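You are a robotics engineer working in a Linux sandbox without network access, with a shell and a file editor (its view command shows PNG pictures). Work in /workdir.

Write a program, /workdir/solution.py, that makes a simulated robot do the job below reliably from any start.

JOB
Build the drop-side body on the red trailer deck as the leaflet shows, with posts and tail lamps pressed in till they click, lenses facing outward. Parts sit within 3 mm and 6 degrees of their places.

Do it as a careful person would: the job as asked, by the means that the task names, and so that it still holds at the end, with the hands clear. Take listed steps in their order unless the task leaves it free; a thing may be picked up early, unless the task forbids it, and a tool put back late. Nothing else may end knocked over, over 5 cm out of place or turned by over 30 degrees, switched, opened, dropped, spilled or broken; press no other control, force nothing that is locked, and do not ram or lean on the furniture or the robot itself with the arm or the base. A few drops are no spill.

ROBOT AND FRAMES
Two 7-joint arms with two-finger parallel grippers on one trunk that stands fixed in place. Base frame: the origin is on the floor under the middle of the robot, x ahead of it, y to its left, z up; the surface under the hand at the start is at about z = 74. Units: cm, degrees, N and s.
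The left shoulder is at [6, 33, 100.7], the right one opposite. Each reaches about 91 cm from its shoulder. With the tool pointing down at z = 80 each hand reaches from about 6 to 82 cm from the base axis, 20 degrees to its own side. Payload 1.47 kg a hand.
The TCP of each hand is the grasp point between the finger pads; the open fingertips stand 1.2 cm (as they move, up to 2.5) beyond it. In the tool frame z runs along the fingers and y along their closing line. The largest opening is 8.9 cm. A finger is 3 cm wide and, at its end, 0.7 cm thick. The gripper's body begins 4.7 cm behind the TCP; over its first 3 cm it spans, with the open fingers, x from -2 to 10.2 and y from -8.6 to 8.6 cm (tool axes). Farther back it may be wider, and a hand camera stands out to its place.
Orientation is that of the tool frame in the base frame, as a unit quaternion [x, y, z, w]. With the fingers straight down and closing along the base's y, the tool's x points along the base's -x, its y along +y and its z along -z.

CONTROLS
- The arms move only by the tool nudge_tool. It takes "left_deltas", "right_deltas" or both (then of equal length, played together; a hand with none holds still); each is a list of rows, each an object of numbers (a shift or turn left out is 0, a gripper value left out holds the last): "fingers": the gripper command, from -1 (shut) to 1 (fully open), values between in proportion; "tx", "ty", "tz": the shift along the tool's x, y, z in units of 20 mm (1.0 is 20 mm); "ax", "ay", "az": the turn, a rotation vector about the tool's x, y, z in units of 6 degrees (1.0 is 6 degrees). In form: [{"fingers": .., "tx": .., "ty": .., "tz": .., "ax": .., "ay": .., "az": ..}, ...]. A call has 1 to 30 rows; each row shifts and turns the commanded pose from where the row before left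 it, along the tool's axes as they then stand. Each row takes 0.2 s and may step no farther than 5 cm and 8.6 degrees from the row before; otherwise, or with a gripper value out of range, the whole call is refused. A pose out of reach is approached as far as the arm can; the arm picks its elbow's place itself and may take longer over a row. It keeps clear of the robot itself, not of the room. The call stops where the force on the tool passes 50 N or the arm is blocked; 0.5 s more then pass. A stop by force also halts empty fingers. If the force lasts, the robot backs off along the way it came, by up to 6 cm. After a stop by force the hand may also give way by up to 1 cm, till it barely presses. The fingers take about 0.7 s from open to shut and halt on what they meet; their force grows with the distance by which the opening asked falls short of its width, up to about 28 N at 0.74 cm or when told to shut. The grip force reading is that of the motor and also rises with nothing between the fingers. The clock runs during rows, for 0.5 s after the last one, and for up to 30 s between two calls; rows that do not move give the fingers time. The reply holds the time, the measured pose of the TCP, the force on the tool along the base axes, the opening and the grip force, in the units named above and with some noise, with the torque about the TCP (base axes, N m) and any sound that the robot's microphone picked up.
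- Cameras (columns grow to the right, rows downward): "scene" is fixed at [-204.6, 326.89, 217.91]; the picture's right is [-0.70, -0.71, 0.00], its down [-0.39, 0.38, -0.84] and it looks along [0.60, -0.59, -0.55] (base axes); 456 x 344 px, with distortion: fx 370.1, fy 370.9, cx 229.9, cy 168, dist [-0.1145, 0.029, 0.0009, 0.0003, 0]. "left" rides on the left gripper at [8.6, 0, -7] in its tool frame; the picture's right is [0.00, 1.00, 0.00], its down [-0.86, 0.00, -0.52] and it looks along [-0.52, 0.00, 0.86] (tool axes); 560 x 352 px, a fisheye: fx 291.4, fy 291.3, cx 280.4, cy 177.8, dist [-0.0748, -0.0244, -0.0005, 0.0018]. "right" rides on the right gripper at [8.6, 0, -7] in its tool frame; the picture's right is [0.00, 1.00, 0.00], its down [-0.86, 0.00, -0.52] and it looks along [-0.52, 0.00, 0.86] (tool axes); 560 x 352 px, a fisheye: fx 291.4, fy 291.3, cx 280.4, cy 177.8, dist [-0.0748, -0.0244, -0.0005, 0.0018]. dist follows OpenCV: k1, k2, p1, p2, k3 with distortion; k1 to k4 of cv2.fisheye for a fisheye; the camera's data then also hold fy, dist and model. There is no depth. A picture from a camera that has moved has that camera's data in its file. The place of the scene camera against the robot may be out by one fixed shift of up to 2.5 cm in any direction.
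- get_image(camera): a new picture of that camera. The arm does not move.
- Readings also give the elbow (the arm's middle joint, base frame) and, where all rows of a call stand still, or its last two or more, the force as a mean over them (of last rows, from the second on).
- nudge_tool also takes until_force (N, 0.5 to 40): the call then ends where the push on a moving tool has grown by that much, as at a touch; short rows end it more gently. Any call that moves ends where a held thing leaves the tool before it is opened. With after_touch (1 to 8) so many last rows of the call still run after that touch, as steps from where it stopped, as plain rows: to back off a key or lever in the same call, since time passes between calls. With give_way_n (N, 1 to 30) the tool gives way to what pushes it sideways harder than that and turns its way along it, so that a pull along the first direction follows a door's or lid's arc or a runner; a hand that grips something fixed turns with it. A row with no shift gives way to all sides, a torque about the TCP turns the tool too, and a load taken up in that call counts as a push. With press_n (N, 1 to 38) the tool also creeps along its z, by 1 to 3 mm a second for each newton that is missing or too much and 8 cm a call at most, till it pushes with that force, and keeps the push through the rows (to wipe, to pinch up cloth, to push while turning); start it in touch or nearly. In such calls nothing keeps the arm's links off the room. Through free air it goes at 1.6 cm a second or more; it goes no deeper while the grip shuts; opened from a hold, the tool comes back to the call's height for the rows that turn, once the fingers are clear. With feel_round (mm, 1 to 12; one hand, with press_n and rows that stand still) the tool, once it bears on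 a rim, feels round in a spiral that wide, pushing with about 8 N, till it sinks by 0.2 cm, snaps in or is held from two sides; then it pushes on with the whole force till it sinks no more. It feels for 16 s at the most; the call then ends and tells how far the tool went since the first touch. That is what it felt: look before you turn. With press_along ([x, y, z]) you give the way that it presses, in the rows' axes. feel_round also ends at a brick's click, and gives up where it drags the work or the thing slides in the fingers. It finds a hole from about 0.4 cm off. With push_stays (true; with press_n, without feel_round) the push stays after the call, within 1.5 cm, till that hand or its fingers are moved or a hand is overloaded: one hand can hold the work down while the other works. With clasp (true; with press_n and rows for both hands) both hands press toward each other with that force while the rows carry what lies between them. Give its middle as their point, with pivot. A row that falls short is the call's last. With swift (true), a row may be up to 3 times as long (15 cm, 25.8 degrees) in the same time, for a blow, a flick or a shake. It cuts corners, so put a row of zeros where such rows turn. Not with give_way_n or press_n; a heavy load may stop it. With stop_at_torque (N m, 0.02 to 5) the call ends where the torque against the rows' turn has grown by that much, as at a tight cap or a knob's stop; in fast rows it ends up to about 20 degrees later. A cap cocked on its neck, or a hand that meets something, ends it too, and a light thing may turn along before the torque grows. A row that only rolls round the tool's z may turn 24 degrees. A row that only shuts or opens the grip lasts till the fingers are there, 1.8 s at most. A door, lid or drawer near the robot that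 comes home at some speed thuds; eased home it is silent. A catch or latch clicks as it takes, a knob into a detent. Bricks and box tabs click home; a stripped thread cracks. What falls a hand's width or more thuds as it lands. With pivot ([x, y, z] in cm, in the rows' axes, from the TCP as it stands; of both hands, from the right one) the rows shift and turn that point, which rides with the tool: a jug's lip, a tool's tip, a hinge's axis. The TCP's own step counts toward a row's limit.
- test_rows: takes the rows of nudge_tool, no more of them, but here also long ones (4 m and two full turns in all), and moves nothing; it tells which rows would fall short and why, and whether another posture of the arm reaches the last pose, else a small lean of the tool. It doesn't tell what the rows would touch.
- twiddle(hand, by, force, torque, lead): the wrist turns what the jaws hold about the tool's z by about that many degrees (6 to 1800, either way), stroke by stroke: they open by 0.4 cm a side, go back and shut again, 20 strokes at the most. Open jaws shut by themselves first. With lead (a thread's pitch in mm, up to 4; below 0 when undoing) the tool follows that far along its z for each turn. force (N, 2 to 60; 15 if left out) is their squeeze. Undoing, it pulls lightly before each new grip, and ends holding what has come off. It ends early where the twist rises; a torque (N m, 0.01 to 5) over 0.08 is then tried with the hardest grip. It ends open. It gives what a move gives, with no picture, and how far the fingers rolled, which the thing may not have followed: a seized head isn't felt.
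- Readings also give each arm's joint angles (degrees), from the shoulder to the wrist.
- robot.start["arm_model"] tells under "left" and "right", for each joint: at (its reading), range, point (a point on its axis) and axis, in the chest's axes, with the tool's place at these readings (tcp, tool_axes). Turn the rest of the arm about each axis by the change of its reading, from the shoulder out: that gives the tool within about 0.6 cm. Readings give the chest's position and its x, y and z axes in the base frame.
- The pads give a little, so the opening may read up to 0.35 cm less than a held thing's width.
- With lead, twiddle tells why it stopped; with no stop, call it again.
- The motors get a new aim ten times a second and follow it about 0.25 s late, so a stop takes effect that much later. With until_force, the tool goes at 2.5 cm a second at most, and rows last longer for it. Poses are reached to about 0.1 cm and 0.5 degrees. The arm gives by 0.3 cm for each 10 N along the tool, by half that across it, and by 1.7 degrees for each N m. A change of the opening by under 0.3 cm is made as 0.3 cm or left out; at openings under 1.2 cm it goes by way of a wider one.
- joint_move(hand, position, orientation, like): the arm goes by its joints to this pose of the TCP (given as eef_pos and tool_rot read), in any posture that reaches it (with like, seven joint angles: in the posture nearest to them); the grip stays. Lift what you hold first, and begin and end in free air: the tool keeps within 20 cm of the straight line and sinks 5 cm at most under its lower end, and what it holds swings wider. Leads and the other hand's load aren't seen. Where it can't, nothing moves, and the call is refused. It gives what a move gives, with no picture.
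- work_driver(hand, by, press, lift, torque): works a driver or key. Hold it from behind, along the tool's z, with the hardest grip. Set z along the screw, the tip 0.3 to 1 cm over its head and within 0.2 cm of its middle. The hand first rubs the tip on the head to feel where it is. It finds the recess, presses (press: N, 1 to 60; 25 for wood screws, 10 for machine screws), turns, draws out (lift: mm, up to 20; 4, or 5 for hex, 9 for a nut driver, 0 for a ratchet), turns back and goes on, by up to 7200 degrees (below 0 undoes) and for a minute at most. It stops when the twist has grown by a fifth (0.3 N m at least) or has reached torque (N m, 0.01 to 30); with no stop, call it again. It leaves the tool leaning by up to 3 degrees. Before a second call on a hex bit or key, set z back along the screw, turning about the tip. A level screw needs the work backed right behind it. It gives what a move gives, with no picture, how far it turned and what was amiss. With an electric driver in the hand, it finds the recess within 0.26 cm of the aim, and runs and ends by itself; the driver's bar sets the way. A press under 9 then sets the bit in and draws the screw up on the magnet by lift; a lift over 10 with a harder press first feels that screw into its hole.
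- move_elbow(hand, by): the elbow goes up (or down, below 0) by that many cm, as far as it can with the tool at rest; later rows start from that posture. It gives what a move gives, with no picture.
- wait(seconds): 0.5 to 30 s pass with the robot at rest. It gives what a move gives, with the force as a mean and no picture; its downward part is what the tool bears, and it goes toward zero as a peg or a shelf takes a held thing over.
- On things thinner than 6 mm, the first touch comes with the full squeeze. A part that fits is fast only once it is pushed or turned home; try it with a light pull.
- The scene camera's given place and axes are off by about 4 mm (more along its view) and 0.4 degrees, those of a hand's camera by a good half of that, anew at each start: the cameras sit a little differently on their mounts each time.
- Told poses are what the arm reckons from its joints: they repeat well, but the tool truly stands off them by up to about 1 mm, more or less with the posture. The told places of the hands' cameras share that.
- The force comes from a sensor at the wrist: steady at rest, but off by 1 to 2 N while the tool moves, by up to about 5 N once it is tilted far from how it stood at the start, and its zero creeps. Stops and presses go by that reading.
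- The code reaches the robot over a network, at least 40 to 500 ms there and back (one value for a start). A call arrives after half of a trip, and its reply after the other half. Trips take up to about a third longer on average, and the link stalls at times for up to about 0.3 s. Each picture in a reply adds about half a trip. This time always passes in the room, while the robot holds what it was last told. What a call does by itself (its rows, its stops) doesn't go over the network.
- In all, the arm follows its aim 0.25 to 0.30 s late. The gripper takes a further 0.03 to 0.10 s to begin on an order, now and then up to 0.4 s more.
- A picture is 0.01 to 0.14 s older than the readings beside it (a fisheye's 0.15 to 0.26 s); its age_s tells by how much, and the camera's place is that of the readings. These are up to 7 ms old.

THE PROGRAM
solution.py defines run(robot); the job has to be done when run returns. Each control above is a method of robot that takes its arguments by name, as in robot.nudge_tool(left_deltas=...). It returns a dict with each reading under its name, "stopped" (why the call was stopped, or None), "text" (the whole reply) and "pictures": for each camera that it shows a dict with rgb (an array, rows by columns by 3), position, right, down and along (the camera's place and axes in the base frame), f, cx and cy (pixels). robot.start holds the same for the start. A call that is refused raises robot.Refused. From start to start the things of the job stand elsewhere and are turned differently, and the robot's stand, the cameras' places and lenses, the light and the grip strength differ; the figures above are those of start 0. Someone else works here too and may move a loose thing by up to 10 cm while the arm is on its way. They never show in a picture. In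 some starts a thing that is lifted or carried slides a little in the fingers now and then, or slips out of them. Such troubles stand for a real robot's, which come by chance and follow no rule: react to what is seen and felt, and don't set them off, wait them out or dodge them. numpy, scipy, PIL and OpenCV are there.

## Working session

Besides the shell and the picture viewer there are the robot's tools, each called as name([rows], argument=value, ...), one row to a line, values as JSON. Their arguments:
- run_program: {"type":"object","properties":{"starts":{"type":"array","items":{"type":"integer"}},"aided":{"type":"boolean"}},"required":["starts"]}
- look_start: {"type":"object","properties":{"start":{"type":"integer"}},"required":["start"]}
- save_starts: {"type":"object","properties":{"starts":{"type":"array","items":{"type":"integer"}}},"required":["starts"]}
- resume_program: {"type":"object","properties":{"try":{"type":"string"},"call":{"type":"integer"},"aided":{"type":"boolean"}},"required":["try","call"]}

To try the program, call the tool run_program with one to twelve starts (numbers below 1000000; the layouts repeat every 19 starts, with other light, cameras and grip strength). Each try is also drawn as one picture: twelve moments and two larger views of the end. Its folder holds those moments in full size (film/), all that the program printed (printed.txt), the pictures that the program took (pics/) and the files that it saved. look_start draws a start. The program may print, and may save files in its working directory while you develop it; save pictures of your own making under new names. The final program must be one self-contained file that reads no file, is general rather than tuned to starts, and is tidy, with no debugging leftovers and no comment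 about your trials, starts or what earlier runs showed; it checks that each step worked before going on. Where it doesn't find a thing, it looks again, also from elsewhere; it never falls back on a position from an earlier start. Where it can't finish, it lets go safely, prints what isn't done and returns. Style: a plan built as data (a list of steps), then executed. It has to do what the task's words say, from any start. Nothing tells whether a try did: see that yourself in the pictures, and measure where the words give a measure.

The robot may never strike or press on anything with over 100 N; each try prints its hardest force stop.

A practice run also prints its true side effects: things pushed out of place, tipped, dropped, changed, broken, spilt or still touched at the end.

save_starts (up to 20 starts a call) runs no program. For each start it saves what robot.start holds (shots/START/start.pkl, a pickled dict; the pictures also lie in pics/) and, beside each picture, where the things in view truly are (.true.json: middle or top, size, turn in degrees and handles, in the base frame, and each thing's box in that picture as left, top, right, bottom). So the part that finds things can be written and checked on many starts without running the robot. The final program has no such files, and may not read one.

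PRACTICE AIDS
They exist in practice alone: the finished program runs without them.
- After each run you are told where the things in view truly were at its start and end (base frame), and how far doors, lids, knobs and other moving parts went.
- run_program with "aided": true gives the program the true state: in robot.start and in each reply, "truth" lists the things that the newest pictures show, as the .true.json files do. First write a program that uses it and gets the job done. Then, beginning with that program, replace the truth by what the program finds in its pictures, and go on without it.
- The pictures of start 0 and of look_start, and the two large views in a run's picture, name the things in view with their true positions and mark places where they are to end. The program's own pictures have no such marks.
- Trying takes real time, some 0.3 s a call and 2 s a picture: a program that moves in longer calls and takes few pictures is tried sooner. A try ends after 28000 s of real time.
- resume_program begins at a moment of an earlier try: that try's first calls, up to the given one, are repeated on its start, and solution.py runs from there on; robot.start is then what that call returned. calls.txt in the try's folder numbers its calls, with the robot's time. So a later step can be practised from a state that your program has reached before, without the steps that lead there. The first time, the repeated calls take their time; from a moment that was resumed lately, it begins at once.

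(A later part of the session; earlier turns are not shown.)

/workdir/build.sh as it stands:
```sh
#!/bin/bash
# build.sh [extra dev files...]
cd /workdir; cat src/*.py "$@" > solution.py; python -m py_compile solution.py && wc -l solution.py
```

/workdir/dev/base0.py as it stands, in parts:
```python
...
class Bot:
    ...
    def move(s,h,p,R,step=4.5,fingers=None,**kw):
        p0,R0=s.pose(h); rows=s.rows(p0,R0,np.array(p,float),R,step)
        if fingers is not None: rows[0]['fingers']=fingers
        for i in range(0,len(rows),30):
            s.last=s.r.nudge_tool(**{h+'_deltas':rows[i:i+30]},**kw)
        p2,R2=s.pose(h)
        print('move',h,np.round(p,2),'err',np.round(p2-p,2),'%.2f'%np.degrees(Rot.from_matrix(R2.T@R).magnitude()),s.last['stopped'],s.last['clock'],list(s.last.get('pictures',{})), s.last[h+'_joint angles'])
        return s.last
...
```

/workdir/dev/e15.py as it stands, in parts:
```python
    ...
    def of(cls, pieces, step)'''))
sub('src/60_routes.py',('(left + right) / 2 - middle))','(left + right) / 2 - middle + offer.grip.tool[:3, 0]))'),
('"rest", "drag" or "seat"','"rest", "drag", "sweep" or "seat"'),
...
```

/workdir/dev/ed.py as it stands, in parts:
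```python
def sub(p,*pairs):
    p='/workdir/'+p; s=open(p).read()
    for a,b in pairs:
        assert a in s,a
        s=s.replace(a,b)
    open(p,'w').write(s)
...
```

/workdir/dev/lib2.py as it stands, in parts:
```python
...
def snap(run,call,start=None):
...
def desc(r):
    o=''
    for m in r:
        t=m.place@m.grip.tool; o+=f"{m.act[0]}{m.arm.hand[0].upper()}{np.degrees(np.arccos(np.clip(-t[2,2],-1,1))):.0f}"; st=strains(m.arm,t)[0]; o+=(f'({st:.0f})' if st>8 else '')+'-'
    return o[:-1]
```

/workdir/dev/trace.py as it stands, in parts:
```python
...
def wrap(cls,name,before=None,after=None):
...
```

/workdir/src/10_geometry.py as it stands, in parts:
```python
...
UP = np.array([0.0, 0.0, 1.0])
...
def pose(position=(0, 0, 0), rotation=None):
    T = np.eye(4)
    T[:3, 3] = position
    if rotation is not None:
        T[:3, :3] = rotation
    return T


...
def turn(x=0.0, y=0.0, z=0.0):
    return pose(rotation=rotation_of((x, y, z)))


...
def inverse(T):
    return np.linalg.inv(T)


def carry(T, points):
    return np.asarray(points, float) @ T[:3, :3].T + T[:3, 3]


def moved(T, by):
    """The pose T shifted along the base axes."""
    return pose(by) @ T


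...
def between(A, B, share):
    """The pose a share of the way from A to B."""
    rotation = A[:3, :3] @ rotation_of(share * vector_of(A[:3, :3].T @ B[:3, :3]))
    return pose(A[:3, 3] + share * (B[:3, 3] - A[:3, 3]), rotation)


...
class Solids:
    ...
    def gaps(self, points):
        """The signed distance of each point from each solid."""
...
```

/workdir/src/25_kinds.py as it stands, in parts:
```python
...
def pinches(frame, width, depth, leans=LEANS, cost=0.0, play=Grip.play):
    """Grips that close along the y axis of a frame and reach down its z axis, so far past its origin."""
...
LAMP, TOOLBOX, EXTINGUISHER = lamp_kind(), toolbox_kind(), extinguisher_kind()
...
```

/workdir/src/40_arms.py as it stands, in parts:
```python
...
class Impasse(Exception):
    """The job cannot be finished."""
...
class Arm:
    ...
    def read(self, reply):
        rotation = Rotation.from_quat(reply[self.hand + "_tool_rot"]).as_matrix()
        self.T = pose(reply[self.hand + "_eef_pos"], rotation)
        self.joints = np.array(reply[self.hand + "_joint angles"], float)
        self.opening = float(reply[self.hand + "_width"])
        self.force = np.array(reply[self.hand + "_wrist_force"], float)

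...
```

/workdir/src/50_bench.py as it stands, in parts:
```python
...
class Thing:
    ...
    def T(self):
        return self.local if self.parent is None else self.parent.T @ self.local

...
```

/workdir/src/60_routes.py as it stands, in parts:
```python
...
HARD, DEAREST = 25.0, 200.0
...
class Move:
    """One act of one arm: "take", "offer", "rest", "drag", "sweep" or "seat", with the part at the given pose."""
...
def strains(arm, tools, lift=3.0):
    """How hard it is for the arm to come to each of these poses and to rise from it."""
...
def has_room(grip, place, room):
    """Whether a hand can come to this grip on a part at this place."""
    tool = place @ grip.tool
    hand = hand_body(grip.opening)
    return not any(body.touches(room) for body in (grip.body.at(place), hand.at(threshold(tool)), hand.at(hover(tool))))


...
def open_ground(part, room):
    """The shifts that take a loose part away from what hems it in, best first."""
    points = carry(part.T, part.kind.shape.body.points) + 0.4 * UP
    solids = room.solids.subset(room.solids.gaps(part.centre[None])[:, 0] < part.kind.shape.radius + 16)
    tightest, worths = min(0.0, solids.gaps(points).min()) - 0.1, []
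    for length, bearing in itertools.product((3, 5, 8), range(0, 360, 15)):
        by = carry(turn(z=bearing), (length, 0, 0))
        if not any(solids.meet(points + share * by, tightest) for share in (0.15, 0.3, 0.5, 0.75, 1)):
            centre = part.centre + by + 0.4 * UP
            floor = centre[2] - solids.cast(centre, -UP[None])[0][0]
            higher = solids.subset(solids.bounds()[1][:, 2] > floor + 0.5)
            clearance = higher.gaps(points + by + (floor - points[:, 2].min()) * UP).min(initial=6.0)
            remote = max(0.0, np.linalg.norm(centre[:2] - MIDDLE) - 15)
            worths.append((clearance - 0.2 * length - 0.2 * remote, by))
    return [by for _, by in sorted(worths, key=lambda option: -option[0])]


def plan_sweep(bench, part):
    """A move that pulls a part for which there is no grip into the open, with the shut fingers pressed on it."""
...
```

```bash
cd /workdir; cat src/25_kinds.py; cat dev/y32.py; cat dev/lib2.py; cat dev/trace.py
```

```text
# ---------------------------------------------------------------- the kinds of things, and how to hold them

FEW_LEANS = (0, -20, 20)
LEANS = (0, -15, 15, -30, 30, -45, 45)
STEEP_LEANS = LEANS + (-60, 60)


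@dataclass(eq=False)
class Grip:
    tool: np.ndarray   # the pose of the TCP in the part's frame
    width: float
    cost: float = 0.0
    play: float = 1.6  # how much wider the fingers stand as they come and go
    hold: int = -1     # grips that differ only by a symmetry of the part share this number

    @property
    def opening(self):
        return min(WIDE_OPEN, self.width + self.play)

    def closes_at(self, opening):
        """Whether shut fingers with this reading can have the part between them."""
        return max(self.width - 0.38, 0.2) < opening < self.width + 0.4

    @cached_property
    def body(self):
        return hand_body(self.opening, self.width).at(self.tool)


def pinches(frame, width, depth, leans=LEANS, cost=0.0, play=Grip.play):
    """Grips that close along the y axis of a frame and reach down its z axis, so far past its origin."""
    grips = []
    for lean in leans:
        tip = turn(y=lean) @ shift(-HALF_FINGER * np.clip(lean / 30, -1, 1))
        lowest = tip[2, 3] - HALF_FINGER * abs(tip[2, 0])
        tool = frame @ shift(z=-depth - lowest) @ tip @ DOWN @ shift(z=-fingertip(width))
        grips += [Grip(tool @ side, width, cost + (lean / 18) ** 2, play) for side in BOTH_SIDES]
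    return grips


def even_turns(count):
    return [turn(z=360 * i / count) for i in range(count)]


@dataclass(eq=False)
class Kind:
    name: str
    shape: Shape
    colours: tuple      # the colours that give it away
    rests: tuple = ()   # how it can lie on a flat top: its turn, and the yaw after which that looks the same
    twins: tuple = (np.eye(4),)  # the turns that leave it as it is
    holds: tuple = ()   # its grips, apart from those that its twins add
    entry: float = 0.0  # how far it sinks from the first touch of its socket to its seat
    clicks: bool = False
    load: tuple = ()    # the parts that it holds at first, with their poses
    marks: tuple = ()   # the heights of dark lines on its faces that tell its top from its foot

    @cached_property
    def grips(self):
        grips = {}
        for number, hold in enumerate(self.holds):
            behind_fingers = hold.body.solids.subset(slice(6, None))
            if not behind_fingers.meet(self.shape.body.points, 0.0):
                for tool in (twin @ hold.tool for twin in self.twins):
                    grips.setdefault(tuple(np.round(tool, 2).ravel() + 0.0), replace(hold, tool=tool, hold=number))
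        return list(grips.values())

    def twin_near(self, T, other):
        """Of the poses in which the thing looks as it does at T, the one that is turned least from another."""
        return min((T @ twin for twin in self.twins), key=lambda T: angle_between(T, other))

    def lying(self, height):
        """Its poses at rest on a top of this height, over the origin, each with its period of yaw."""
        return [(shift(z=height - carry(T, self.shape.face_points)[:, 2].min())
                 @ pose(-carry(T, self.shape.centre) * (1, 1, 0)) @ T, period) for T, period in self.rests]


def lamp_kind():
    """A lying lamp is taken low by its ends, which leaves their upper half to the other hand."""
    front, back = shift(0.5) @ turn(y=90), shift(-0.5) @ turn(y=-90)
    holds = (pinches(shift(z=1.6), 3.4, 0.7, (0, -15, 15, -30, 30))
             + pinches(shift(z=-0.87) @ front, 3.4, 0.83, (0,), cost=1)
             + pinches(shift(z=-0.87) @ back, 3.4, 1.03, (0,), cost=1)
             + pinches(shift(z=0.8) @ front, 3.4, 0.83, STEEP_LEANS, play=1.2)
             + pinches(shift(z=0.2) @ front, 3.4, 0.83, (45, 52), cost=4)
             + pinches(shift(z=1.4) @ front, 3.4, 0.83, (-45, -52), cost=4)
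             + pinches(shift(z=0.3) @ front @ turn(z=90), 2.64, 0.83, STEEP_LEANS, cost=3, play=1.2)
             + pinches(shift(z=0.8) @ back, 3.4, 1.03)
             + pinches(turn(x=180), 3.4, 0.62, (0, -30, 30), cost=2))
    rests = ((turn(y=-90), 360), (turn(y=90), 360), (turn(x=180), 360))
    return Kind("tail lamp", lamp_shape(), (RED, AMBER, BLACK), rests, holds=holds, entry=1.02, clicks=True)


def toolbox_kind():
    lid, end = shift(z=3.05), shift(0, 2.75, 1.5) @ turn(x=-90)
    holds = (pinches(lid @ turn(z=90), 2.8, 1.7) + pinches(lid, 5.6, 1.7, cost=1)
             + pinches(shift(1.39, 0, -0.45) @ turn(y=90), 5.5, 2.0, (0,), cost=2)
             + pinches(shift(1.39, 0, 1.5) @ turn(y=90), 5.5, 2.0, FEW_LEANS, cost=3)
             + pinches(turn(x=180), 5.5, 1.2, cost=3) + pinches(turn(x=180) @ turn(z=90), 2.7, 1.2, cost=3)
             + pinches(end @ turn(z=90), 2.8, 1.5, cost=3))
    rests = ((np.eye(4), 180), (turn(y=90), 360), (turn(x=180), 180), (turn(x=90), 360))
    return Kind("toolbox", toolbox_shape(), (GREEN,), rests, BOTH_SIDES, holds, POCKET_DEPTH)


def extinguisher_kind():
    holds = (pinches(shift(z=3.4), 1.35, 1.9, STEEP_LEANS)
             + pinches(shift(0.65, 0, -0.3) @ turn(y=90), 1.35, 1.12, (0, 20), cost=2)
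             + pinches(shift(0.65, 0, 1.7) @ turn(y=90), 1.35, 1.12, cost=2))
    rests = ((np.eye(4), 1), (turn(y=90), 360))
    return Kind("fire extinguisher", extinguisher_shape(), (RED,), rests, even_turns(12), holds, POCKET_DEPTH)


def post_kind():
    holds = pinches(shift(z=POST_HEIGHT), 1.6, 2.45) + pinches(turn(x=180), 1.6, 1.5, FEW_LEANS, cost=3)
    for z, leans in ((0.9, (0, 20)), (2.6, LEANS), (4.4, (0, -20))):
        holds += pinches(shift(0.8, 0, z) @ turn(y=90), 1.6, 1.35, leans, cost=2)
    return Kind("post", post_shape(), (RED,), ((turn(y=90), 360),), even_turns(4), holds, 1.3, clicks=True)


def panel_kind(name, colour, marks, height=4.6, thickness=0.6, **looks):
    holds = pinches(shift(7.55, 0, 2.3) @ turn(y=90), thickness, 2.6, cost=4)
    for x, cost in ((0, 0), (2.5, 1), (4.5, 2.5)):
        holds += pinches(shift(x, 0, height), thickness, 1.9, STEEP_LEANS, cost)
    for x in (0, 4.5):
        holds += pinches(shift(x) @ turn(y=180), thickness, 1.9, cost=4)
    for x in (0, -3.8, 3.8) + ((-2.0, 2.0) if "crest" in looks else (-6.0, 6.0)):
        holds += pinches(shift(x, 0.3, height / 2) @ turn(x=-90), height, 0.47, FEW_LEANS, 3 + abs(x) / 2, play=1.2)
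    rests = ((turn(x=90), 360),)
    return Kind(name, panel_shape(colour, **looks), (colour,), rests, BOTH_SIDES, holds, POST_HEIGHT, marks=marks)


def bow_kind():
    holds = pinches(shift(z=CRADLE_HEIGHT), 1.0, 1.1) + pinches(shift(4.0, 0, 6.63), 1.0, 1.1, cost=2)
    for x, z, slope in ((2.6, 6.52, 3), (4.4, 6.3, 8), (6.4, 5.85, 23), (8.0, 3.0, 90)):
        for side in (1, -1):
            station = shift(side * x, 0, z) @ turn(y=side * slope)
            holds += pinches(station @ shift(y=0.5) @ turn(x=-90), 0.55, 0.85, FEW_LEANS, cost=2 + x / 3)
        if slope > 10:
            holds += pinches(station @ shift(z=0.27), 1.0, 1.1, (0, -30, 30), cost=30)
    holds += pinches(shift(3.0, 0, 6.25) @ turn(y=180), 1.0, 1.1, (0, -30, 30), cost=5)
    return Kind("roof bow", bow_shape(), (STEEL,), ((turn(x=90), 360),), BOTH_SIDES, holds, 1.1)


def pole_kind():
    holds = [grip for x, cost in ((3.2, 0), (6.0, 1), (12.8, 6), (15.2, 9)) for grip in
             pinches(shift(x), 0.8, 0.9, (0, -20, 20, -40, 40, 60), cost) + pinches(shift(x), 0.8, 0.35, (0,), cost + 4)]
    twins = [side @ turn(x=roll) for side in BOTH_SIDES for roll in range(0, 360, 20)]
    return Kind("ridge pole", pole_shape(), (STEEL,), ((np.eye(4), 180),), twins, holds, 1.1)


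def holder_kind(name, shape, colours, period, load=(), holds=()):
    return Kind(name, shape, colours, ((np.eye(4), period),), holds=holds, load=load)


LAMP, TOOLBOX, EXTINGUISHER = lamp_kind(), toolbox_kind(), extinguisher_kind()
POST, BOW, POLE = post_kind(), bow_kind(), pole_kind()
SIDE_PANEL = panel_kind("side panel", GREY, (1.02, 2.04, 3.06))
TAILGATE = panel_kind("tailgate", YELLOW, (0.75,), stripes=True)
HEADBOARD = panel_kind("headboard", BLUE, (), 6.8, 0.46, crest=True)

DECK = holder_kind("deck", deck_shape(), (RED, GREY), 360)
LEDGES = Shape.of(ledge_pieces(), 0.2)
POST_BLOCK = holder_kind("post block", board_shape(7.05, 4.4, 2.0), (RED,), 180,
                         [(POST, shift(x, y, 2.0)) for x in (-4.7, 0, 4.7) for y in (-2.35, 2.35)])
COMB = holder_kind("panel comb", comb_shape(), (GREY, YELLOW, BLUE), 360,
                   [(kind, shift(0, 3.3 * (slot - 2.5), 0.8))
                    for slot, kind in enumerate([SIDE_PANEL] * 4 + [TAILGATE, HEADBOARD])],
                   [grip for x in (-5.8, 5.8) for y in (-8.25, -4.95, 8.25)
                    for grip in pinches(shift(x, y, 2.2), 1.5, 0.8, (0, -15, 15), play=0.9)])
BOW_RACK = holder_kind("bow rack", board_shape(9.15, 5.4, 1.0), (STEEL,), 180, [(BOW, shift(0, y, 1.0)) for y in (-4, 0, 4)])
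POLE_REST = holder_kind("pole rest", pole_rest_shape(), (STEEL, BROWN), 180, [(POLE, shift(z=3.4))])
LAMP_BLOCK = holder_kind("lamp block", lamp_block_shape(), (BROWN,), 180)
LEAFLET = holder_kind("leaflet", leaflet_shape(), (WHITE,), 360)


@dataclass
class Step:
    """Parts of one kind that go to these seats on the deck, in any order."""
    kind: Kind
    seats: list


PLAN = [
    Step(LAMP, [shift(x, y) for x, y in LAMP_SLOTS]),
    Step(EXTINGUISHER, [shift(-19.97, 4.53, -POCKET_DEPTH)]),
    Step(TOOLBOX, [shift(-19.95, -2.4, -POCKET_DEPTH)]),
    Step(POST, [shift(x, y) for x, y in POST_HOLES]),
    Step(SIDE_PANEL, [shift(x, y) for x in (-8, 8) for y in (-8, 8)]),
    Step(TAILGATE, [shift(16) @ turn(z=90)]),
    Step(HEADBOARD, [shift(-16) @ turn(z=90)]),
    Step(BOW, [shift(x, 0, POST_HEIGHT) @ turn(z=90) for x in (-16, 0, 16)]),
    Step(POLE, [shift(z=POST_HEIGHT + CRADLE_HEIGHT + 0.45)]),
]
from lib2 import *
for run,call,k in(('020_start2',215,2),('020_start2',407,4),('020_start1',84,0),('020_start1',366,3),('020_start2',497,4)):
    B=snap(run,call); t=time.time()
    try: part,moves=B.next_moves(PLAN[k],[]); print(desc(moves),moves[0].act,(moves[0].place-part.T)[:3,3],carry(part.T@moves[0].grip.tool,(0,0,2.5))-part.centre,'%.1fs'%(time.time()-t))
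    except Impasse as e: print(e,'%.1fs'%(time.time()-t))
import glob,pickle,sys,time,json
sys.path.insert(0,'/workdir/dev')
import und
from und import load,save,grid
for _f in sorted(glob.glob('/workdir/src/*.py')): exec(compile(open(_f).read(),_f,'exec'))
np.set_printoptions(precision=2,suppress=True,linewidth=190)
def ldv(f):
    v=View.__new__(View); d=load(f); d={k:x for k,x in d.items() if k not in('fingers','clear','likeness')}; v.__dict__.update(d); v.image=v.image.astype(np.float32); return v
CAL=load('/workdir/dev/cal19b.pkl')
def views_of(s):
    d=glob.glob(f'/workdir/runs/01[12]_start{s}')[0]; vs=[ldv(f) for f in sorted(glob.glob(d+'/v_*.pkl'))]
    for v in vs: v.mount=CAL[s][1][v.hand]
    return vs
def tt(n,s):
    out=[]
    for c in('left','right','scene'):
        for t in json.load(open(f'/workdir/shots/{s}/pics/000_{c}.true.json'))['things']:
            if t['name']==n and not any(np.allclose(t['centre'],o['centre']) for o in out): out.append(t)
    return out
def show(v,box=None,s=2,g=.75,marks=None):
    im=(255*np.clip(v.image/255,0,1)**g).astype(np.uint8)
    im=cv2.resize(im,None,fx=s,fy=s,interpolation=cv2.INTER_CUBIC)
    for pts,c in marks or []:
        px,ins=v.pixels(pts)
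        for p in px[ins]:
            x,y=np.rint((p+.5)*s-.5).astype(int); im[y:y+1+(s>=2),x:x+1+(s>=2)]=c
    if box is not None:
        if len(box)==3:
            c=v.pixels(np.array(box[0],float))[0]; x=int(np.clip(c[0]-box[1]/2,0,560-box[1])); y=int(np.clip(c[1]-box[2]/2,0,352-box[2])); box=(x,y,x+box[1],y+box[2])
        im=im[int(box[1]*s):int(box[1]*s)+int((box[3]-box[1])*s),int(box[0]*s):int(box[0]*s)+int((box[2]-box[0])*s)]
    im=np.ascontiguousarray(im[::-1,::-1]); cv2.putText(im,str(getattr(v,'name','')),(5,16),0,0.55,(255,255,0),1); return im
def edge_marks(view,shape,T,others):
    e=expected_edges(view,shape,T,others)
    if not len(e.points): return []
    rays,trust=match_edges(view,e,T,2); err=edge_errors(view,e,T,rays)[0]; ok=(trust>.3)&(abs(err)<1.2); P=carry(T,e.points)
    return [(P[ok],(0,255,0)),(P[~ok],(255,0,255))]
def tile(ims,cols,out='/workdir/v/a.png'):
    h=max(i.shape[0] for i in ims); w=max(i.shape[1] for i in ims); M=np.zeros(((len(ims)+cols-1)//cols*h,cols*w,3),np.uint8)
    for k,i in enumerate(ims): M[k//cols*h:k//cols*h+i.shape[0],k%cols*w:k%cols*w+i.shape[1]]=i
    save(out,M)
def rect(view,F,ur,vr,ppc,gamma=1.0):
    a=np.arange(ur[0],ur[1],1/ppc); b=np.arange(vr[0],vr[1],1/ppc)
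    P=F[:3,3]+a[None,:,None]*F[:3,0]+b[:,None,None]*F[:3,1]
    m=view.pixels(P)[0].astype(np.float32)
    im=cv2.remap(view.image,m,None,cv2.INTER_CUBIC); im=(255*np.clip(im/255,0,1)**gamma).astype(np.uint8)
    return grid(im,ur,vr,ppc)
def edge_table(shape,sights,minn=8):
    """sights: (view, T, others)"""
    rows={}
    for v,T,o in sights:
        e=expected_edges(v,shape,T,o)
        if not len(e.points): continue
        r,tr=match_edges(v,e,T,3); err,sl,_=edge_errors(v,e,T,r); sl=sl@T[:3,:3]
        for p,w,r,s,t in zip(e.points,e.ways,err,sl,tr):
            if t<.3 or abs(r)>3: continue
            a=int(np.argmax(abs(w))); k=(a,)+tuple(np.round(np.delete(p,a),2)); rows.setdefault(k,[]).append(np.r_[np.delete(s,a),r])
    for k in sorted(rows):
        A=np.array(rows[k])
        if len(A)<minn: continue
        d=-np.linalg.solve(A[:,:2].T@A[:,:2]+np.eye(2)*50,A[:,:2].T@A[:,2]); print('xyz'[k[0]],np.array(k[1:]),len(A),'->',np.array(k[1:])+d)
def campose(pic): return camera_pose(pic)
def toolpose(st,h): return pose(st[h+'_eef_pos'],Rotation.from_quat(st[h+'_tool_rot']).as_matrix())
def V(n,h,run='005_start3'):
    st=load('/workdir/shots/3/start.pkl'); M=inverse(toolpose(st,h))@campose(st['pictures'][h]); pic=load(f'/workdir/runs/{run}/snap_{n}.pkl')['pic']
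    v=View(h,pic,campose(pic)@inverse(M),load('/workdir/dev/cal3.pkl')[0][h],white_balance(st['pictures'][h]['rgb'])); v.name=n; return v
def oth(v,extra=[]): return Solids.join([TABLE,v.fingers]+extra)
def smooth_support(shape,T,v,o):
    e=expected_edges(v,shape,T,o)
    if not len(e.points): return 0,0
    r,tr=match_edges(v,e,T,3); err=edge_errors(v,e,T,r)[0]
    return float(e.weights@(np.minimum(1.5*tr,1)/(1+(err/.8)**2))),float(e.weights.sum())
def tune(make,par,groups,free,steps=(.08,.04,.02),fixed=()):
    """groups: [ [T, views, extra] ]; coordinate descent over the sizes"""
    def cost(par,keep=False):
        S,off=make(**par); a=b=0
        for g in groups:
            sights=[(v,oth(v,g[2])) for v in g[1]]; T0=g[0]@off
            T=fit_shape(S,T0,free,sights,(3,2),level_pivot(S,T0)).T
            if keep: g.append(T) if len(g)==3 else g.__setitem__(3,T)
            for v,o in sights: x,y=smooth_support(S,T,v,o); a+=x; b+=y
        return a/b
    best=cost(par); print('start %.3f'%best)
    for st in steps:
        for k in par:
            if k in fixed: continue
            for d in(st,-st):
                moved_=False
                while True:
                    q=dict(par); q[k]=round(par[k]+d,3); c=cost(q)
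                    if c>best+.001: best,par,moved_=c,q,True
                    else: break
                if moved_: break
        print('%.3f'%best,par)
    cost(par,True); return make(**par)[0]
KINDS={k.name:k for k in (DECK,COMB,POST_BLOCK,BOW_RACK,POLE_REST,LEAFLET,TOOLBOX,LAMP,EXTINGUISHER,LAMP_BLOCK,POST,BOW,POLE,SIDE_PANEL,TAILGATE,HEADBOARD)}
import re
def seats_of(run):
    """(kind, first view, rim heights, final height, check view)"""
    out=[]; cur=None
    for l in open(run+'/log.txt'):
        if re.match(r'[A-Z]{3,} ',l):
            cur=None
            if l.startswith('SEAT'): cur=dict(kind=re.match(r'SEAT (.*?) (left|right)',l).group(1),views=[],fit=None,h=[],fin=None,lean=int(l.split('lean ')[1].split()[0])); out.append(cur)
        elif cur is not None:
            if 'FIND AGAIN' in l: cur=None
            elif ' look ' in l: cur['views'].append(int(l.split()[-1]))
            elif l.startswith('  fit') and cur['fit'] is None: cur['fit']=[float(x) for x in re.search(r'\[(.*?)\]',l).group(1).split()]
            elif 'inserted' in l and cur['fin'] is None: cur['fin']=float(l.split()[-1][:-1]); cur['ok']='True' in l
            elif 'misfit' in l: cur['check']=cur['views'][-1]
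    return [c for c in out if c['views']]
def others_in(v,T): return Solids.join([TABLE,v.fingers]+[KINDS[m].shape.solids.at(t) for m,t,p in v.things if t is not T])
def snap(run,call,start=None):
    d=load(f'/workdir/runs/{run}/s_{call:04d}.pkl')
    class Rb: start=load(f"/workdir/shots/{int(run.split('start')[1])%19}/start.pkl")
    Rb.start.update({k:v for k,v in d['start'].items() if k!='pictures'})
    B=Builder(Rb); b=B.bench; b.clutter=d['clutter']; b.things=[Thing(KINDS[n],l) for n,l,_,_ in d['things']]; b.deck=b.things[0]
    for t,(_,_,p,seat) in zip(b.things,d['things']):
        t.parent=None if p is None else b.arms[HANDS.index(p)] if isinstance(p,str) else b.things[p]; t.seat=None if seat is None else PLAN[seat[0]].seats[seat[1]]
        if isinstance(p,str): t.parent.load=t
    for t,(lost,so) in zip(b.things,d['extra']): t.lost=lost; t.socket=so and (b.things[so[0]],so[1])
    for a,(m,aim,bal,g,tm) in zip(b.arms,d['arms']):
        a.mount,a.aim,a.T=m,aim,aim; a.joints=a.kinematics.solve(aim)[0][0]; a.grip=None if g is None else a.load.kind.grips[g]
        if a.grip: a.opening=a.grip.width
    return B
def desc(r):
    o=''
    for m in r:
        t=m.place@m.grip.tool; o+=f"{m.act[0]}{m.arm.hand[0].upper()}{np.degrees(np.arccos(np.clip(-t[2,2],-1,1))):.0f}"; st=strains(m.arm,t)[0]; o+=(f'({st:.0f})' if st>8 else '')+'-'
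    return o[:-1]


import pickle, time, traceback, os
np.set_printoptions(precision=2,suppress=True,linewidth=190)
LOG=open('log.txt','w',buffering=1); T0=time.time(); COUNT={'call':0,'pic':0}; CTX={}
def log(*a): print(*a,file=LOG)
def f2(v): return '['+' '.join('%.2f'%x for x in v)+']'
def wrap(cls,name,before=None,after=None):
    raw=cls.__dict__[name] if isinstance(cls,type) else globals()[name]; old=raw.__func__ if isinstance(raw,staticmethod) else raw
    def new(*a,**k):
        c=before(*a,**k) if before else None
        r=old(*a,**k)
        if after: after(r,c,*a,**k)
        return r
    if isinstance(cls,type): setattr(cls,name,staticmethod(new) if isinstance(raw,staticmethod) else new)
    else: globals()[name]=new
def _call(self,control,**arguments):
    COUNT['call']+=1
    try: reply=control(**arguments)
    except self.robot.Refused as e: log('   REFUSED',self.hand,str(e)[:200]); raise
    CTX['reply']=reply
    try: _oldcall(self,lambda **k:reply)
    except Trouble: state(self,'DROP',self.T); raise
_oldcall=Arm._call; Arm._call=_call
def brief(t): return (t or '').replace('the force on the tool changed by as much as was asked; the commanded pose now lies on the row\'s line, as far along as the tool got','UF').replace(' hand)',')').replace('the commanded pose','cp')[:230]
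def state(a,tag,goal):
    r=CTX.get('reply',{}); log('   #%d t%.0f'%(COUNT['call'],r.get('clock',0)),a.hand[0],tag,f2(a.T[:3,3]),'e',f2(a.T[:3,3]-goal[:3,3]),'%.1f'%angle_between(a.T,goal),'F',np.round(a.force,0),'w%.2f'%a.opening,brief(a.stopped),r.get('heard') or '')
wrap(Arm,'slide',lambda a,*t,**k:a.aim,lambda r,c,a,*t,**k:state(a,'slide'+''.join(' %s%s'%(n[0],v) for n,v in k.items() if n in('until_force','press_n')),t[-1] if t else c))
wrap(Arm,'swing',None,lambda r,c,a,t:state(a,'swing' if r else 'SWINGFAIL',t))
wrap(Arm,'set_fingers',None,lambda r,c,a,o:state(a,'fing%.1f'%o,a.aim))
def _look(r,c,a):
    COUNT['call']+=1; COUNT['pic']+=1; r.name='%03d'%COUNT['pic']; d=dict(r.__dict__); d['image']=r.image.astype(np.float16); b=CTX.get('bench')
    if b: d['things']=[(t.kind.name,t.T,type(t.parent).__name__) for t in b.things if not t.lost]; d['truth']=CTX.get('truth'); d['grip']=a.grip and a.grip.tool; d['partner']=(a.partner.T,a.partner.opening)
    pickle.dump(d,open('v_%s.pkl'%r.name,'wb')); log('   #%d look'%COUNT['call'],a.hand[0],r.name)
wrap(Arm,'look',None,_look)
class Spy:
    def __init__(s,r): s.r=r
    def __getattr__(s,k): return getattr(s.r,k)
    def get_image(s,**k):
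        r=s.r.get_image(**k); CTX['truth']=r.get('truth'); return r
wrap(Scout,'refit',None,lambda f,c,s,view,thing,freedom,pivot,*a,**k:None if k or len(a)>1 else log('  fit',thing.kind.name,f2(six_of(inverse(thing.T@pivot)@f.T@pivot)),'%.2f %.0f'%(f.support,f.amount)))
wrap(None,'search',None,lambda f,c,cm,shape,rests,colours,*a,**k:log('  search',' '.join('%.2f'%x.merit for x in f[:3]),np.round(carry(f[0].T,shape.centre),1)) if f and not a else None)
wrap(Scout,'confirm_load',lambda s,v,a:a.load.T@a.grip.tool,lambda r,c,s,v,a:log('  fit load',f2(six_of(inverse(c)@a.load.T@a.grip.tool)),'0.00 0'))
wrap(Scout,'misfit',None,lambda r,c,*a:log('  misfit %.2f %.1f'%r))
wrap(Scout,'find_again',lambda s,t:log('  FIND AGAIN',t.kind.name))
def _snap(tag):
    b=CTX['bench']; idx={id(t):i for i,t in enumerate(b.things)}
    pickle.dump(dict(things=[(t.kind.name,t.local,t.parent.hand if isinstance(t.parent,Arm) else idx.get(id(t.parent)),None if t.seat is None else [(i,j) for i,st in enumerate(PLAN) for j,s in enumerate(st.seats) if s is t.seat][0]) for t in b.things],clutter=b.clutter,
        arms=[(a.mount,a.aim,a.balance,None if a.grip is None else a.load.kind.grips.index(a.grip),a.told_mount) for a in b.arms],start=CTX['start'],dragged=CTX['builder'].dragged,extra=[(t.lost,t.socket and (idx[id(t.socket[0])],t.socket[1])) for t in b.things]),open('s_%04d.pkl'%COUNT['call'],'wb'))
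for _n in('take','offer','rest','drag','sweep','seat'):
    wrap(Builder,_n,(lambda n:lambda s,p,m:log('%s %s %s lean %.0f at %s real %.0f'%(n.upper(),p.kind.name,m.arm.hand,np.degrees(np.arccos(np.clip(-(m.place@m.grip.tool)[2,2],-1,1))),f2(m.place[:3,3]),time.time()-T0)))(_n))
wrap(Builder,'next_moves',lambda s,*a:(_snap(''),log('== resume at',COUNT['call'])))
wrap(Scout,'find_again',lambda s,*a:(_snap(''),log('== resume at',COUNT['call'])))
wrap(Builder,'insert',None,lambda r,c,arm,goal,*a:log('  inserted',r,f2(arm.T[:3,3]-goal[:3,3])))
_oldinit=Trouble.__init__
def _tinit(self,*a): log('  TROUBLE',*a); _oldinit(self,*a)
Trouble.__init__=_tinit
def _init(r,c,s,robot):
    CTX['bench']=s.bench; CTX['builder']=s
wrap(Builder,'__init__',None,_init)
KINDS={k.name:k for k in (DECK,COMB,POST_BLOCK,BOW_RACK,POLE_REST,LEAFLET,TOOLBOX,LAMP,EXTINGUISHER,LAMP_BLOCK,POST,BOW,POLE,SIDE_PANEL,TAILGATE,HEADBOARD)}
_run=run
def run(robot):
    if 'arm_model' in robot.start and robot.start['clock']<0.01:
        CTX['start']={k:({h:{q:(x[::64,::64] if q=='rgb' else x) for q,x in p.items()} for h,p in v.items()} if k=='pictures' else v) for k,v in robot.start.items()}
    else:
        d=pickle.load(open(open('/workdir/dev/resume.txt').read().strip(),'rb')); CTX['start']=d['start']; now=robot.start; real=robot
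        class Rb:
            start=d['start']
            def __getattr__(s,k): return getattr(real,k)
        robot=Rb()
        def restore(self,views):
            b=self.bench; b.clutter=d['clutter']; b.things=[Thing(KINDS[n],l) for n,l,_,_ in d['things']]; b.deck=b.things[0]; CTX['builder'].dragged=d['dragged']
            for t,(_,_,p,seat) in zip(b.things,d['things']):
                t.parent=None if p is None else b.arms[HANDS.index(p)] if isinstance(p,str) else b.things[p]; t.seat=None if seat is None else PLAN[seat[0]].seats[seat[1]]
                if isinstance(p,str): t.parent.load=t
            for t,(lost,so) in zip(b.things,d['extra']): t.lost=lost; t.socket=so and (b.things[so[0]],so[1])
            for a,(m,aim,bal,g,tm) in zip(b.arms,d['arms']):
                a.read(now); a.mount,a.aim,a.balance,a.told_mount=m,aim,bal,tm; a.grip=None if g is None else a.load.kind.grips[g]
            COUNT['call']=int(open('/workdir/dev/resume.txt').read().strip()[-8:-4])
        Scout.survey=restore
    try: _run(Spy(robot))
    except Exception: log(traceback.format_exc()); print(traceback.format_exc()[-600:])
    import resource; log('END real %.0f cpu %.0f mem %d'%(time.time()-T0,time.process_time(),resource.getrusage(resource.RUSAGE_SELF).ru_maxrss/1024))

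if os.path.exists('/workdir/dev/drop.txt'):
    import random
    DROP=eval(open('/workdir/dev/drop.txt').read()); RND=random.Random()
    def _let_fall(arm,why):
        log('FORCED DROP',arm.load.kind.name,why,f2(arm.load.centre)); arm.load.fallen=getattr(arm.load,'fallen',0)+1
        arm._play([{'fingers':float(min(1,2*(arm.opening+1.0)/WIDE_OPEN-1))},{'tz':0.}]); part=arm.load; arm.load=arm.grip=None; part.lose(); raise Trouble('forced drop')
    _swing=Arm.swing
    def swing(arm,target):
        part=arm.load
        if part is not None and not getattr(part,'fallen',0) and RND.random()<DROP.get(part.kind.name,0):
            q=arm.kinematics.solve(target)[0][0]; s=RND.random()*1.15-.15
            if s>0: _swing(arm,arm.kinematics.forward((arm.joints+s*(q-arm.joints))[None])[0][0])
            _let_fall(arm,'swing %.2f'%s)
        return _swing(arm,target)
    Arm.swing=swing
    _take=Builder.take
    def take(s,part,move):
        _take(s,part,move)
        if not getattr(part,'fallen',0) and part.socket and RND.random()<DROP.get(part.kind.name,0)*.3: _let_fall(move.arm,'lift')
    Builder.take=take
    _carry=Builder.carry_out
    def carry_out(s,step):
        while True:
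            try: return _carry(s,step)
            except Impasse as e:
                log('GIVE UP',e); s.stand_back()
                loose=[t for t in s.bench.things if t.kind is step.kind and t.seat is None]; t=max(loose,key=lambda t:(t.lost,t.parent is None))
                if t.lost: t.put(shift(0,300,0),None)
                t.seat=s.open_seats(step)[0]
                for o in s.bench.things: o.lost=False
    Builder.carry_out=carry_out
def _found(r,c,s,t):
    s.pilot; tr=[x for x in CTX.get('truth') or [] if t.kind.name.split()[-1] in x['name']]
    x=min(tr,key=lambda x:np.linalg.norm(x['centre']-t.centre)) if tr else None
    log('  FOUND',f2(t.centre),'up',f2(t.T[2,:3]),type(t.parent).__name__,'truth',x and (f2(x['centre']-t.centre),x['tilt']))
wrap(Scout,'find_again',None,_found)
```

```bash
cd /workdir/dev; export OMP_NUM_THREADS=1; cat > y33.py <<'E'
from lib2 import *
B=snap('020_start1',84); bench=B.bench
part=[t for t in bench.things if t.kind is LAMP and t.seat is None and t.parent is None]
for p in part: print(p.centre, (inverse(bench.deck.T)@p.T).round(2))
part=min(part,key=lambda p:np.linalg.norm(p.centre-bench.deck.T[:3,3]))
shape, room = part.kind.shape, bench.room(without=[part])
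og=open_ground(part,room); print(len(og),og[:5])
tops = carry(part.T, shape.face_points)[shape.face_normals @ part.T[2, :3] > 0.4]
tops = tops[np.argsort(-tops[:, 2])]
tops = tops[np.unique(np.rint((tops - part.centre)[:, :2] / (0.6 + shape.radius / 5)), axis=0, return_index=True)[1]]
print(carry(inverse(bench.deck.T),tops))
tips = [tip for top in tops for yaw in range(0, 180, 30) for tip in
        pinches(inverse(part.T) @ pose(top) @ turn(z=yaw), 0.0, -0.2, (0, -25, 25, -45, 45),
                cost=3 * np.linalg.norm((top - part.centre)[:2]), play=0.0)]
options = [(strain + tip.cost, Move("sweep", arm, tip, part.T)) for arm in bench.arms
           for tip, strain in zip(tips, strains(arm, [part.T @ tip.tool for tip in tips])) if strain < DEAREST]
print(len(tips),len(options),sum(has_room(m.grip,m.place,room) for _,m in options))
print(bench.deck.T)
E
python y33.py; sed -n 1,144p ../src/20_shapes.py
```

```text
[58.03 11.82 74.6 ] [[  0.    -1.    -0.08 -23.34]
 [ -0.    -0.08   1.    -1.4 ]
 [ -1.    -0.    -0.    -3.87]
 [  0.     0.     0.     1.  ]]
42 [array([-2.6, -1.5,  0. ]), array([-0., -3.,  0.]), array([-2.12, -2.12,  0.  ]), array([-0.78, -2.9 ,  0.  ]), array([-1.5, -2.6,  0. ])]
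[[-22.89  -2.26  -3.68]
 [-21.78  -1.14  -3.37]
 [-22.02  -1.16  -3.37]
 [-22.99  -1.23  -3.37]
 [-23.95  -1.31  -3.37]
 [-24.92  -1.39  -3.37]
 [-21.84  -0.33  -3.37]
 [-22.85   0.13  -3.37]
 [-24.02  -0.5   -3.37]
 [-24.99  -0.58  -3.37]]
600 860 147
[[  0.     1.    -0.    59.16]
 [ -1.     0.    -0.   -11.54]
 [ -0.     0.     1.    78.56]
 [  0.     0.     0.     1.  ]]


# ---------------------------------------------------------------- the shapes of the kit

# The deck's frame lies in the middle of its top, with x toward the tail lamps.  Every part's frame
# lies where the part bears when it is fitted, with z up.  A holder's frame lies on the table.
DECK_HEIGHT = 4.6
POST_HEIGHT = 5.2
POCKET_DEPTH = 0.82
CRADLE_HEIGHT = 6.92
POST_HOLES = [(x, y) for x in (-16, 0, 16) for y in (-8, 8)]
LAMP_SLOTS = [(19.8, -5.5), (19.8, 5.5)]
ALONG_X = turn(y=90)
BOTH_SIDES = (np.eye(4), turn(z=180))
UPSIDE_DOWN = shift(z=4.6) @ turn(y=180)  # of a panel


def ledge_pieces():
    """The front ledge with its two pockets, and the rear one with its two slots."""
    rims = [((-22.18, -21.45), 7.0), ((-18.45, -17.05), 7.0), ((-21.45, -18.45), (-7.0, -5.32)),
            ((-21.45, -18.45), (0.52, 3.75)), ((-21.45, -18.45), (5.3, 7.0)),
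            ((-21.45, -20.75), (3.75, 5.3)), ((-19.2, -18.45), (3.75, 5.3))]
    return ([block(GREY, x, y, (-POCKET_DEPTH, 0)) for x, y in rims]
            + [block(GREY, (-22.18, -17.05), 7.0, (-1.75, -POCKET_DEPTH)), block(GREY, (17.05, 21.18), 8.5, (-1.75, 0))]
            + [block(HOLE, 0.24, 0.55, (0, 0.012), shift(x, y)) for x, y in LAMP_SLOTS])


def deck_shape():
    return Shape.of([block(RED, 17.05, 9.08, (-1.75, 0)), block(WOOD, 15.2, 7.19, (0, 0.012)),
                     block(ANY, 16.0, 6.0, (-DECK_HEIGHT, -1.75))] + ledge_pieces()
                    + [block(HOLE, 0.49, 0.49, (0, 0.012), shift(x, y)) for x, y in POST_HOLES], 0.2)


def post_shape():
    ribs = [block(RED, 0.27, 0.27, (0, POST_HEIGHT), shift(x, y)) for x in (-0.53, 0.53) for y in (-0.53, 0.53)]
    return Shape.of(ribs + [block(RED, 0.38, 0.38, (0, POST_HEIGHT)), block(RED, 0.42, 0.42, (-1.1, 0)),
                            block(RED, 0.33, 0.33, (-1.3, -1.1)), rod(STEEL, 0.25, (POST_HEIGHT, 6.2))], 0.12)


def panel_shape(colour, crest=False, stripes=False):
    pieces = [block(colour, 6.9, 0.3, (0, 4.6)), block(colour, 7.55, 0.2, (0, 4.6))]
    if crest:
        pieces.append(block(colour, 5.45, 0.23, (4.6, 6.8)))
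        pieces += [block(colour, (-0.7, 0), 0.23, 1.3, side @ shift(6.2, 0, 5.7) @ turn(y=-34.3)) for side in BOTH_SIDES]
    if stripes:
        pieces.append(block(ANY, 6.4, 0.31, (0.5, 4.1)))
    return Shape.of(pieces, 0.2)


def bow_shape():
    outline = [(0, 6.65), (3.0, 6.5), (5.8, 6.1), (7.0, 5.6), (7.75, 4.7), (8.0, 3.6), (8.0, 1.3)]
    pieces = []
    for side in BOTH_SIDES:
        for (x0, z0), (x1, z1) in zip(outline, outline[1:]):
            slope = np.degrees(np.arctan2(z0 - z1, x1 - x0))
            pieces.append(block(STEEL, (-0.05, np.hypot(x1 - x0, z1 - z0) + 0.05), 0.5, 0.27,
                                side @ shift(x0, 0, z0) @ turn(y=slope)))
        pieces += [rod(STEEL, 0.7, (0, 1.3), side @ shift(8.0)), block(STEEL, (0.5, 0.75), 0.5, (6.85, 8.0), side)]
    return Shape.of(pieces, 0.15)


def pole_shape():
    return Shape.of([rod(STEEL, 0.41, 17.3, ALONG_X)]
                    + [rod(BLACK, 0.56, (17.3, 17.8), side @ ALONG_X) for side in BOTH_SIDES], 0.2)


def lamp_shape():
    lenses = [block(colour, (0.5, 0.7), 0.48, (0.06, 1.56), shift(0, y))
              for colour, y in ((RED, -1.05), (AMBER, 0), (RED, 1.05))]
    return Shape.of(lenses + [block(BLACK, 0.5, 1.7, (0, 1.62)), block(BLACK, 0.19, 0.5, (-1.02, 0))], 0.1)


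def toolbox_shape():
    latches = [block(ANY, 1.44, 0.27, (1.55, 2.7), shift(0, y)) for y in (-1.6, 1.6)]
    return Shape.of([block(GREEN, 1.33, 2.75, (0, 2.5)), block(GREEN, 1.39, 2.8, (2.5, 3.05))] + latches, 0.15)


def extinguisher_shape():
    return Shape.of([rod(RED, 0.66, (0, 1.3)), rod(STEEL, 0.67, (1.3, 2.43)), rod(RED, 0.66, (2.43, 3.1)),
                     rod(RED, 0.56, (3.1, 3.4)), rod(RED, 0.4, (3.4, 3.7)), rod(BLACK, 0.28, (3.7, 4.28))], 0.1)


def comb_shape():
    teeth = [block(BROWN, 0.8, 0.2, (0.8, 2.2), shift(x, 3.3 * slot + y))
             for x in (-5.8, 5.8) for slot in np.arange(6) - 2.5 for y in (-0.54, 0.54)]
    return Shape.of([block(BROWN, 7.03, 9.7, (0, 0.8))] + teeth, 0.25)


def pole_rest_shape():
    forks = [block(BROWN, 0.6, (0.5, 1.0), (2.95, 3.9), shift(x) @ side) for x in (-10, 10) for side in BOTH_SIDES]
    return Shape.of([block(BROWN, 11.0, 1.5, (0, 0.6))] + forks
                    + [block(BROWN, 0.6, 1.0, (0.6, 2.95), shift(x)) for x in (-10, 10)], 0.25)


def board_shape(x, y, height):
    return Shape.of([block(BROWN, x, y, (0, height))], 0.25)


def lamp_block_shape():
    return Shape.of([block(BROWN, 1.98, 3.6, (0, 1.5))]
                    + [block(HOLE, 0.57, 0.3, (1.5, 1.512), shift(0, y)) for y in (-2, 2)], 0.2)


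def leaflet_shape():
    return Shape.of([block(WHITE, (0, 0.3), 21.0, (0, 29.8), shift(z=0.6) @ turn(y=29)),
                     block(ANY, (0.4, 15.0), 15.0, (0, 0.3))], 0.6)


# ---------------------------------------------------------------- the gripper

WIDE_OPEN = 8.9
HALF_FINGER = 1.5
DOWN = turn(y=180)


def fingertip(opening):
    """How far the fingertips stand beyond the TCP."""
    return float(np.interp(opening, (2.7, 4.3, 5.8, 7.4, WIDE_OPEN), (2.5, 2.35, 2.1, 1.7, 1.2)))


def finger_pieces(opening, shut_to=None):
    """The fingers with their links and the palm; with shut_to, all the room that they sweep in shutting."""
    shut_to = opening if shut_to is None else shut_to
    tip, inner, outer = fingertip(shut_to), shut_to / 2, opening / 2
    return ([block(BLACK, HALF_FINGER, (inner, outer + 0.7), (tip - 1.6, tip), side) for side in BOTH_SIDES]
            + [block(BLACK, HALF_FINGER, (inner, outer + 1.3), (tip - 4.4, tip - 1.6), side) for side in BOTH_SIDES]
            + [block(BLACK, 1.6, (inner + 0.3, outer + 2.8), (tip - 6.4, tip - 4.4), side) for side in BOTH_SIDES]
            + [block(BLACK, 2.0, outer + 4.3, (-9.0, tip - 6.4))])


def housing_pieces():
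    """The gripper's housing, its camera and the wrist."""
    return [block(ANY, 3.6, 5.4, (-17.0, -7.0)), block(ANY, (-5.9, -3.0), 1.8, (-12.0, -7.8)),
            block(ANY, (3.0, 10.9), 2.4, (-10.6, -6.3)), rod(ANY, 4.8, (-30.0, -17.0))]


@lru_cache(maxsize=None)
def hand_body(opening, shut_to=None):
    """The room that a hand needs: itself with a margin that is narrow at the fingers and wider behind them."""
    pieces = finger_pieces(opening, shut_to) + housing_pieces()
    margins = [0.1] * 4 + [0.3] * 2 + [0.6] * (len(pieces) - 6)
    shape = Shape.of([(frame, half + margin, colour, is_round)
                      for (frame, half, colour, is_round), margin in zip(pieces, margins)], 1.0)
    return Body(shape.solids, np.vstack([shape.edge_points, shape.face_points]))
```

```bash
cd /workdir/dev; export OMP_NUM_THREADS=1; cat >> y33.py <<'E'
moves = [move for _, move in sorted(options, key=lambda option: option[0]) if has_room(move.grip, move.place, room)][:12]
for m in moves[:4]:
    print(desc([m]), carry(inverse(bench.deck.T)@part.T@m.grip.tool,(0,0,2.5)))
    for by in og[:3]:
        end=moved(part.T,by); print('   ',by,[has_room(m.grip, between(part.T, end, share), room) for share in (0.5, 1)],strains(m.arm, end @ m.grip.tool)[0])
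print(plan_sweep(bench,part))
for t in bench.things:
    if t.kind is LAMP: print(t.centre,t.parent,t.seat,t.lost)
E
python y33.py | tail -22
```

```text
    [-2.6 -1.5  0. ] [False, False] 0.0
    [-0. -3.  0.] [False, False] 0.0
    [-2.12 -2.12  0.  ] [False, False] 0.0
sR0 [-23.95  -1.31  -3.17]
    [-2.6 -1.5  0. ] [False, False] 0.0
    [-0. -3.  0.] [False, False] 0.0
    [-2.12 -2.12  0.  ] [False, False] 0.0
[]
[58.03 11.82 74.6 ] None None False
[ 53.69 -31.45  78.85] Thing(kind=Kind(name='deck', shape=<lib2.Shape object at 0x7fa4ba717450>, colours=(2, 7), rests=((array([[1., 0., 0., 0.],
       [0., 1., 0., 0.],
       [0., 0., 1., 0.],
       [0., 0., 0., 1.]]), 360),), twins=(array([[1., 0., 0., 0.],
       [0., 1., 0., 0.],
       [0., 0., 1., 0.],
       [0., 0., 0., 1.]]),), holds=(), entry=0.0, clicks=False, load=(), marks=()), local=array([[  0.  ,   1.  ,  -0.  ,  59.16],
       [ -1.  ,   0.  ,  -0.  , -11.54],
       [ -0.  ,   0.  ,   1.  ,  78.56],
       [  0.  ,   0.  ,   0.  ,   1.  ]]), parent=None, seat=None, socket=None, lost=False, clarity=0.5) [[ 1.   0.   0.  19.8]
 [ 0.   1.   0.  -5.5]
 [ 0.   0.   1.   0. ]
 [ 0.   0.   0.   1. ]] False
```

```bash
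cd /workdir/dev; export OMP_NUM_THREADS=1; cat ed.py; cat > e16.py <<'E'
from ed import *
sub('60_routes',"""            clearance = higher.gaps(points + by + (floor - points[:, 2].min()) * UP).min(initial=6.0)
""","""            landed = points + by + (floor - points[:, 2].min()) * UP
            clearance = min(higher.gaps(landed + rise * UP).min(initial=6.0) for rise in (0, 2, 4))
""")
E
python e16.py; python y32.py
```

```text
def sub(p,*pairs):
    p='/workdir/'+p; s=open(p).read()
    for a,b in pairs:
        assert a in s,a
        s=s.replace(a,b)
    open(p,'w').write(s)
def between_marks(p,a,b,new):
    p='/workdir/'+p; s=open(p).read(); i=s.index(a); j=s.index(b,i) if b else len(s)
    open(p,'w').write(s[:i]+new+s[j:])
oL90-tR90-sR0 offer [-11.65  -8.89  11.97] [ 0.   -0.   -0.02] 0.2s
oL90-tR90-sR0 offer [-12.65  -9.8   16.4 ] [-0.01  0.    0.4 ] 0.9s
no hand can bring a tail lamp to its place 1.3s
sR25 sweep [1.5 2.6 0. ] [0.81 2.36 1.06] 3.7s
sL0 sweep [-2.07 -7.73  0.  ] [-1.09  0.43 -0.86] 0.3sTraceback (most recent call last):
  File "/workdir/dev/e16.py", line 2, in <module>
    sub('60_routes',"""            clearance = higher.gaps(points + by + (floor - points[:, 2].min()) * UP).min(initial=6.0)
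    ~~~^^^^^^^^^^^^^^^^^^^^^^^^^^^^^^^^^^^^^^^^^^^^^^^^^^^^^^^^^^^^^^^^^^^^^^^^^^^^^^^^^^^^^^^^^^^^^^^^^^^^^^^^^^^^^^^^^^^^^
    ""","""            landed = points + by + (floor - points[:, 2].min()) * UP
    ^^^^^^^^^^^^^^^^^^^^^^^^^^^^^^^^^^^^^^^^^^^^^^^^^^^^^^^^^^^^^^^^^^^^^^^^^^^
                clearance = min(higher.gaps(landed + rise * UP).min(initial=6.0) for rise in (0, 2, 4))
                ^^^^^^^^^^^^^^^^^^^^^^^^^^^^^^^^^^^^^^^^^^^^^^^^^^^^^^^^^^^^^^^^^^^^^^^^^^^^^^^^^^^^^^^
    """)
    ^^^^
  File "/workdir/dev/ed.py", line 2, in sub
    p='/workdir/'+p; s=open(p).read()
                       ~~~~^^^
FileNotFoundError: [Errno 2] No such file or directory: '/workdir/60_routes'
```

```bash
cd /workdir/dev; export OMP_NUM_THREADS=1; cat > e16.py <<'E'
from ed import *
sub('src/60_routes.py',("""            clearance = higher.gaps(points + by + (floor - points[:, 2].min()) * UP).min(initial=6.0)
""","""            landed = points + by + (floor - points[:, 2].min()) * UP
            clearance = min(higher.gaps(landed + rise * UP).min(initial=6.0) for rise in (0, 2, 4))
"""))
E
python e16.py; python y32.py; cat rr.sh
```

```text
oL90-tR90-sR0 offer [-11.65  -8.89  11.97] [ 0.   -0.   -0.02] 0.2s
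oL90-tR90-sR0 offer [-12.65  -9.8   16.4 ] [-0.01  0.    0.4 ] 0.9s
sL0 sweep [-2.9   0.78  0.  ] [-0.21  0.59  0.8 ] 1.4s
sR25 sweep [1.5 2.6 0. ] [0.81 2.36 1.06] 4.1s
sL0 sweep [-2.07 -7.73  0.  ] [-1.09  0.43 -0.86] 0.4s
export OMP_NUM_THREADS=1; (timeout 550 python r1.py 0 1 2 3 4 5 6 7 8 9 > /tmp/a.txt 2>&1 &  timeout 550 python r1.py 10 11 12 13 14 15 16 17 18 > /tmp/b.txt 2>&1; wait); cat /tmp/a.txt /tmp/b.txt | sed -E 's/t([LR])([0-9]+)-s\1\2\b/\1\2/g; s/([LR])0\b/\1/g; s/-oL4.-tR4.-/~/g; s/-oR4.-tL4.-/~/g; s/\| (post|roof)( R[0-9]*)+ \|/|/g; s/\| (post|roof|fire|tool|side)( [LR][0-9]*)+ \|/|/g;s/\| (post|roof|fire|tool|side)( [LR][0-9]*)+ \|/|/g'
```

```bash
cd /workdir; mv dev/drop.txt dev/drop.off; cat >> dev/trace.py <<'E'
if os.path.exists('/workdir/dev/limit.txt'):
    LEFT=[int(open('/workdir/dev/limit.txt').read())]
    def _count(r,c,*a):
        LEFT[0]-=1
        if LEFT[0]<=0: raise Impasse('dev limit')
    wrap(Builder,'fit_part',None,_count)
E
echo 1 > dev/limit.txt; echo /workdir/runs/020_start1/s_0084.pkl > dev/resume.txt; ./build.sh dev/trace.py; ls runs; sed -n 80,86p runs/020_start1/calls.txt | cut -c1-150
```

```text
2414 solution.py
002_start3
003_start3
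004_start3
005_start3
006_start3
007_start3
008_start3
009_start3
010_start3
011_start0
011_start1
011_start2
011_start3
011_start4
011_start5
011_start6
011_start7
011_start8
011_start9
012_start10
012_start11
012_start12
012_start13
012_start14
012_start15
012_start16
012_start17
012_start18
013_start3
014_start3
015_start3
016_start3
017_start3
018_start3
019_start0
019_start4
019_start6
019_start8
020_start1
020_start2
020_start5
020_start7
80 169.1 s nudge_tool
81 171.5 s nudge_tool
82 174.7 s nudge_tool
83 175.7 s nudge_tool
84 177.5 s nudge_tool
85 181.2 s joint_move
86 182.4 s nudge_tool
```

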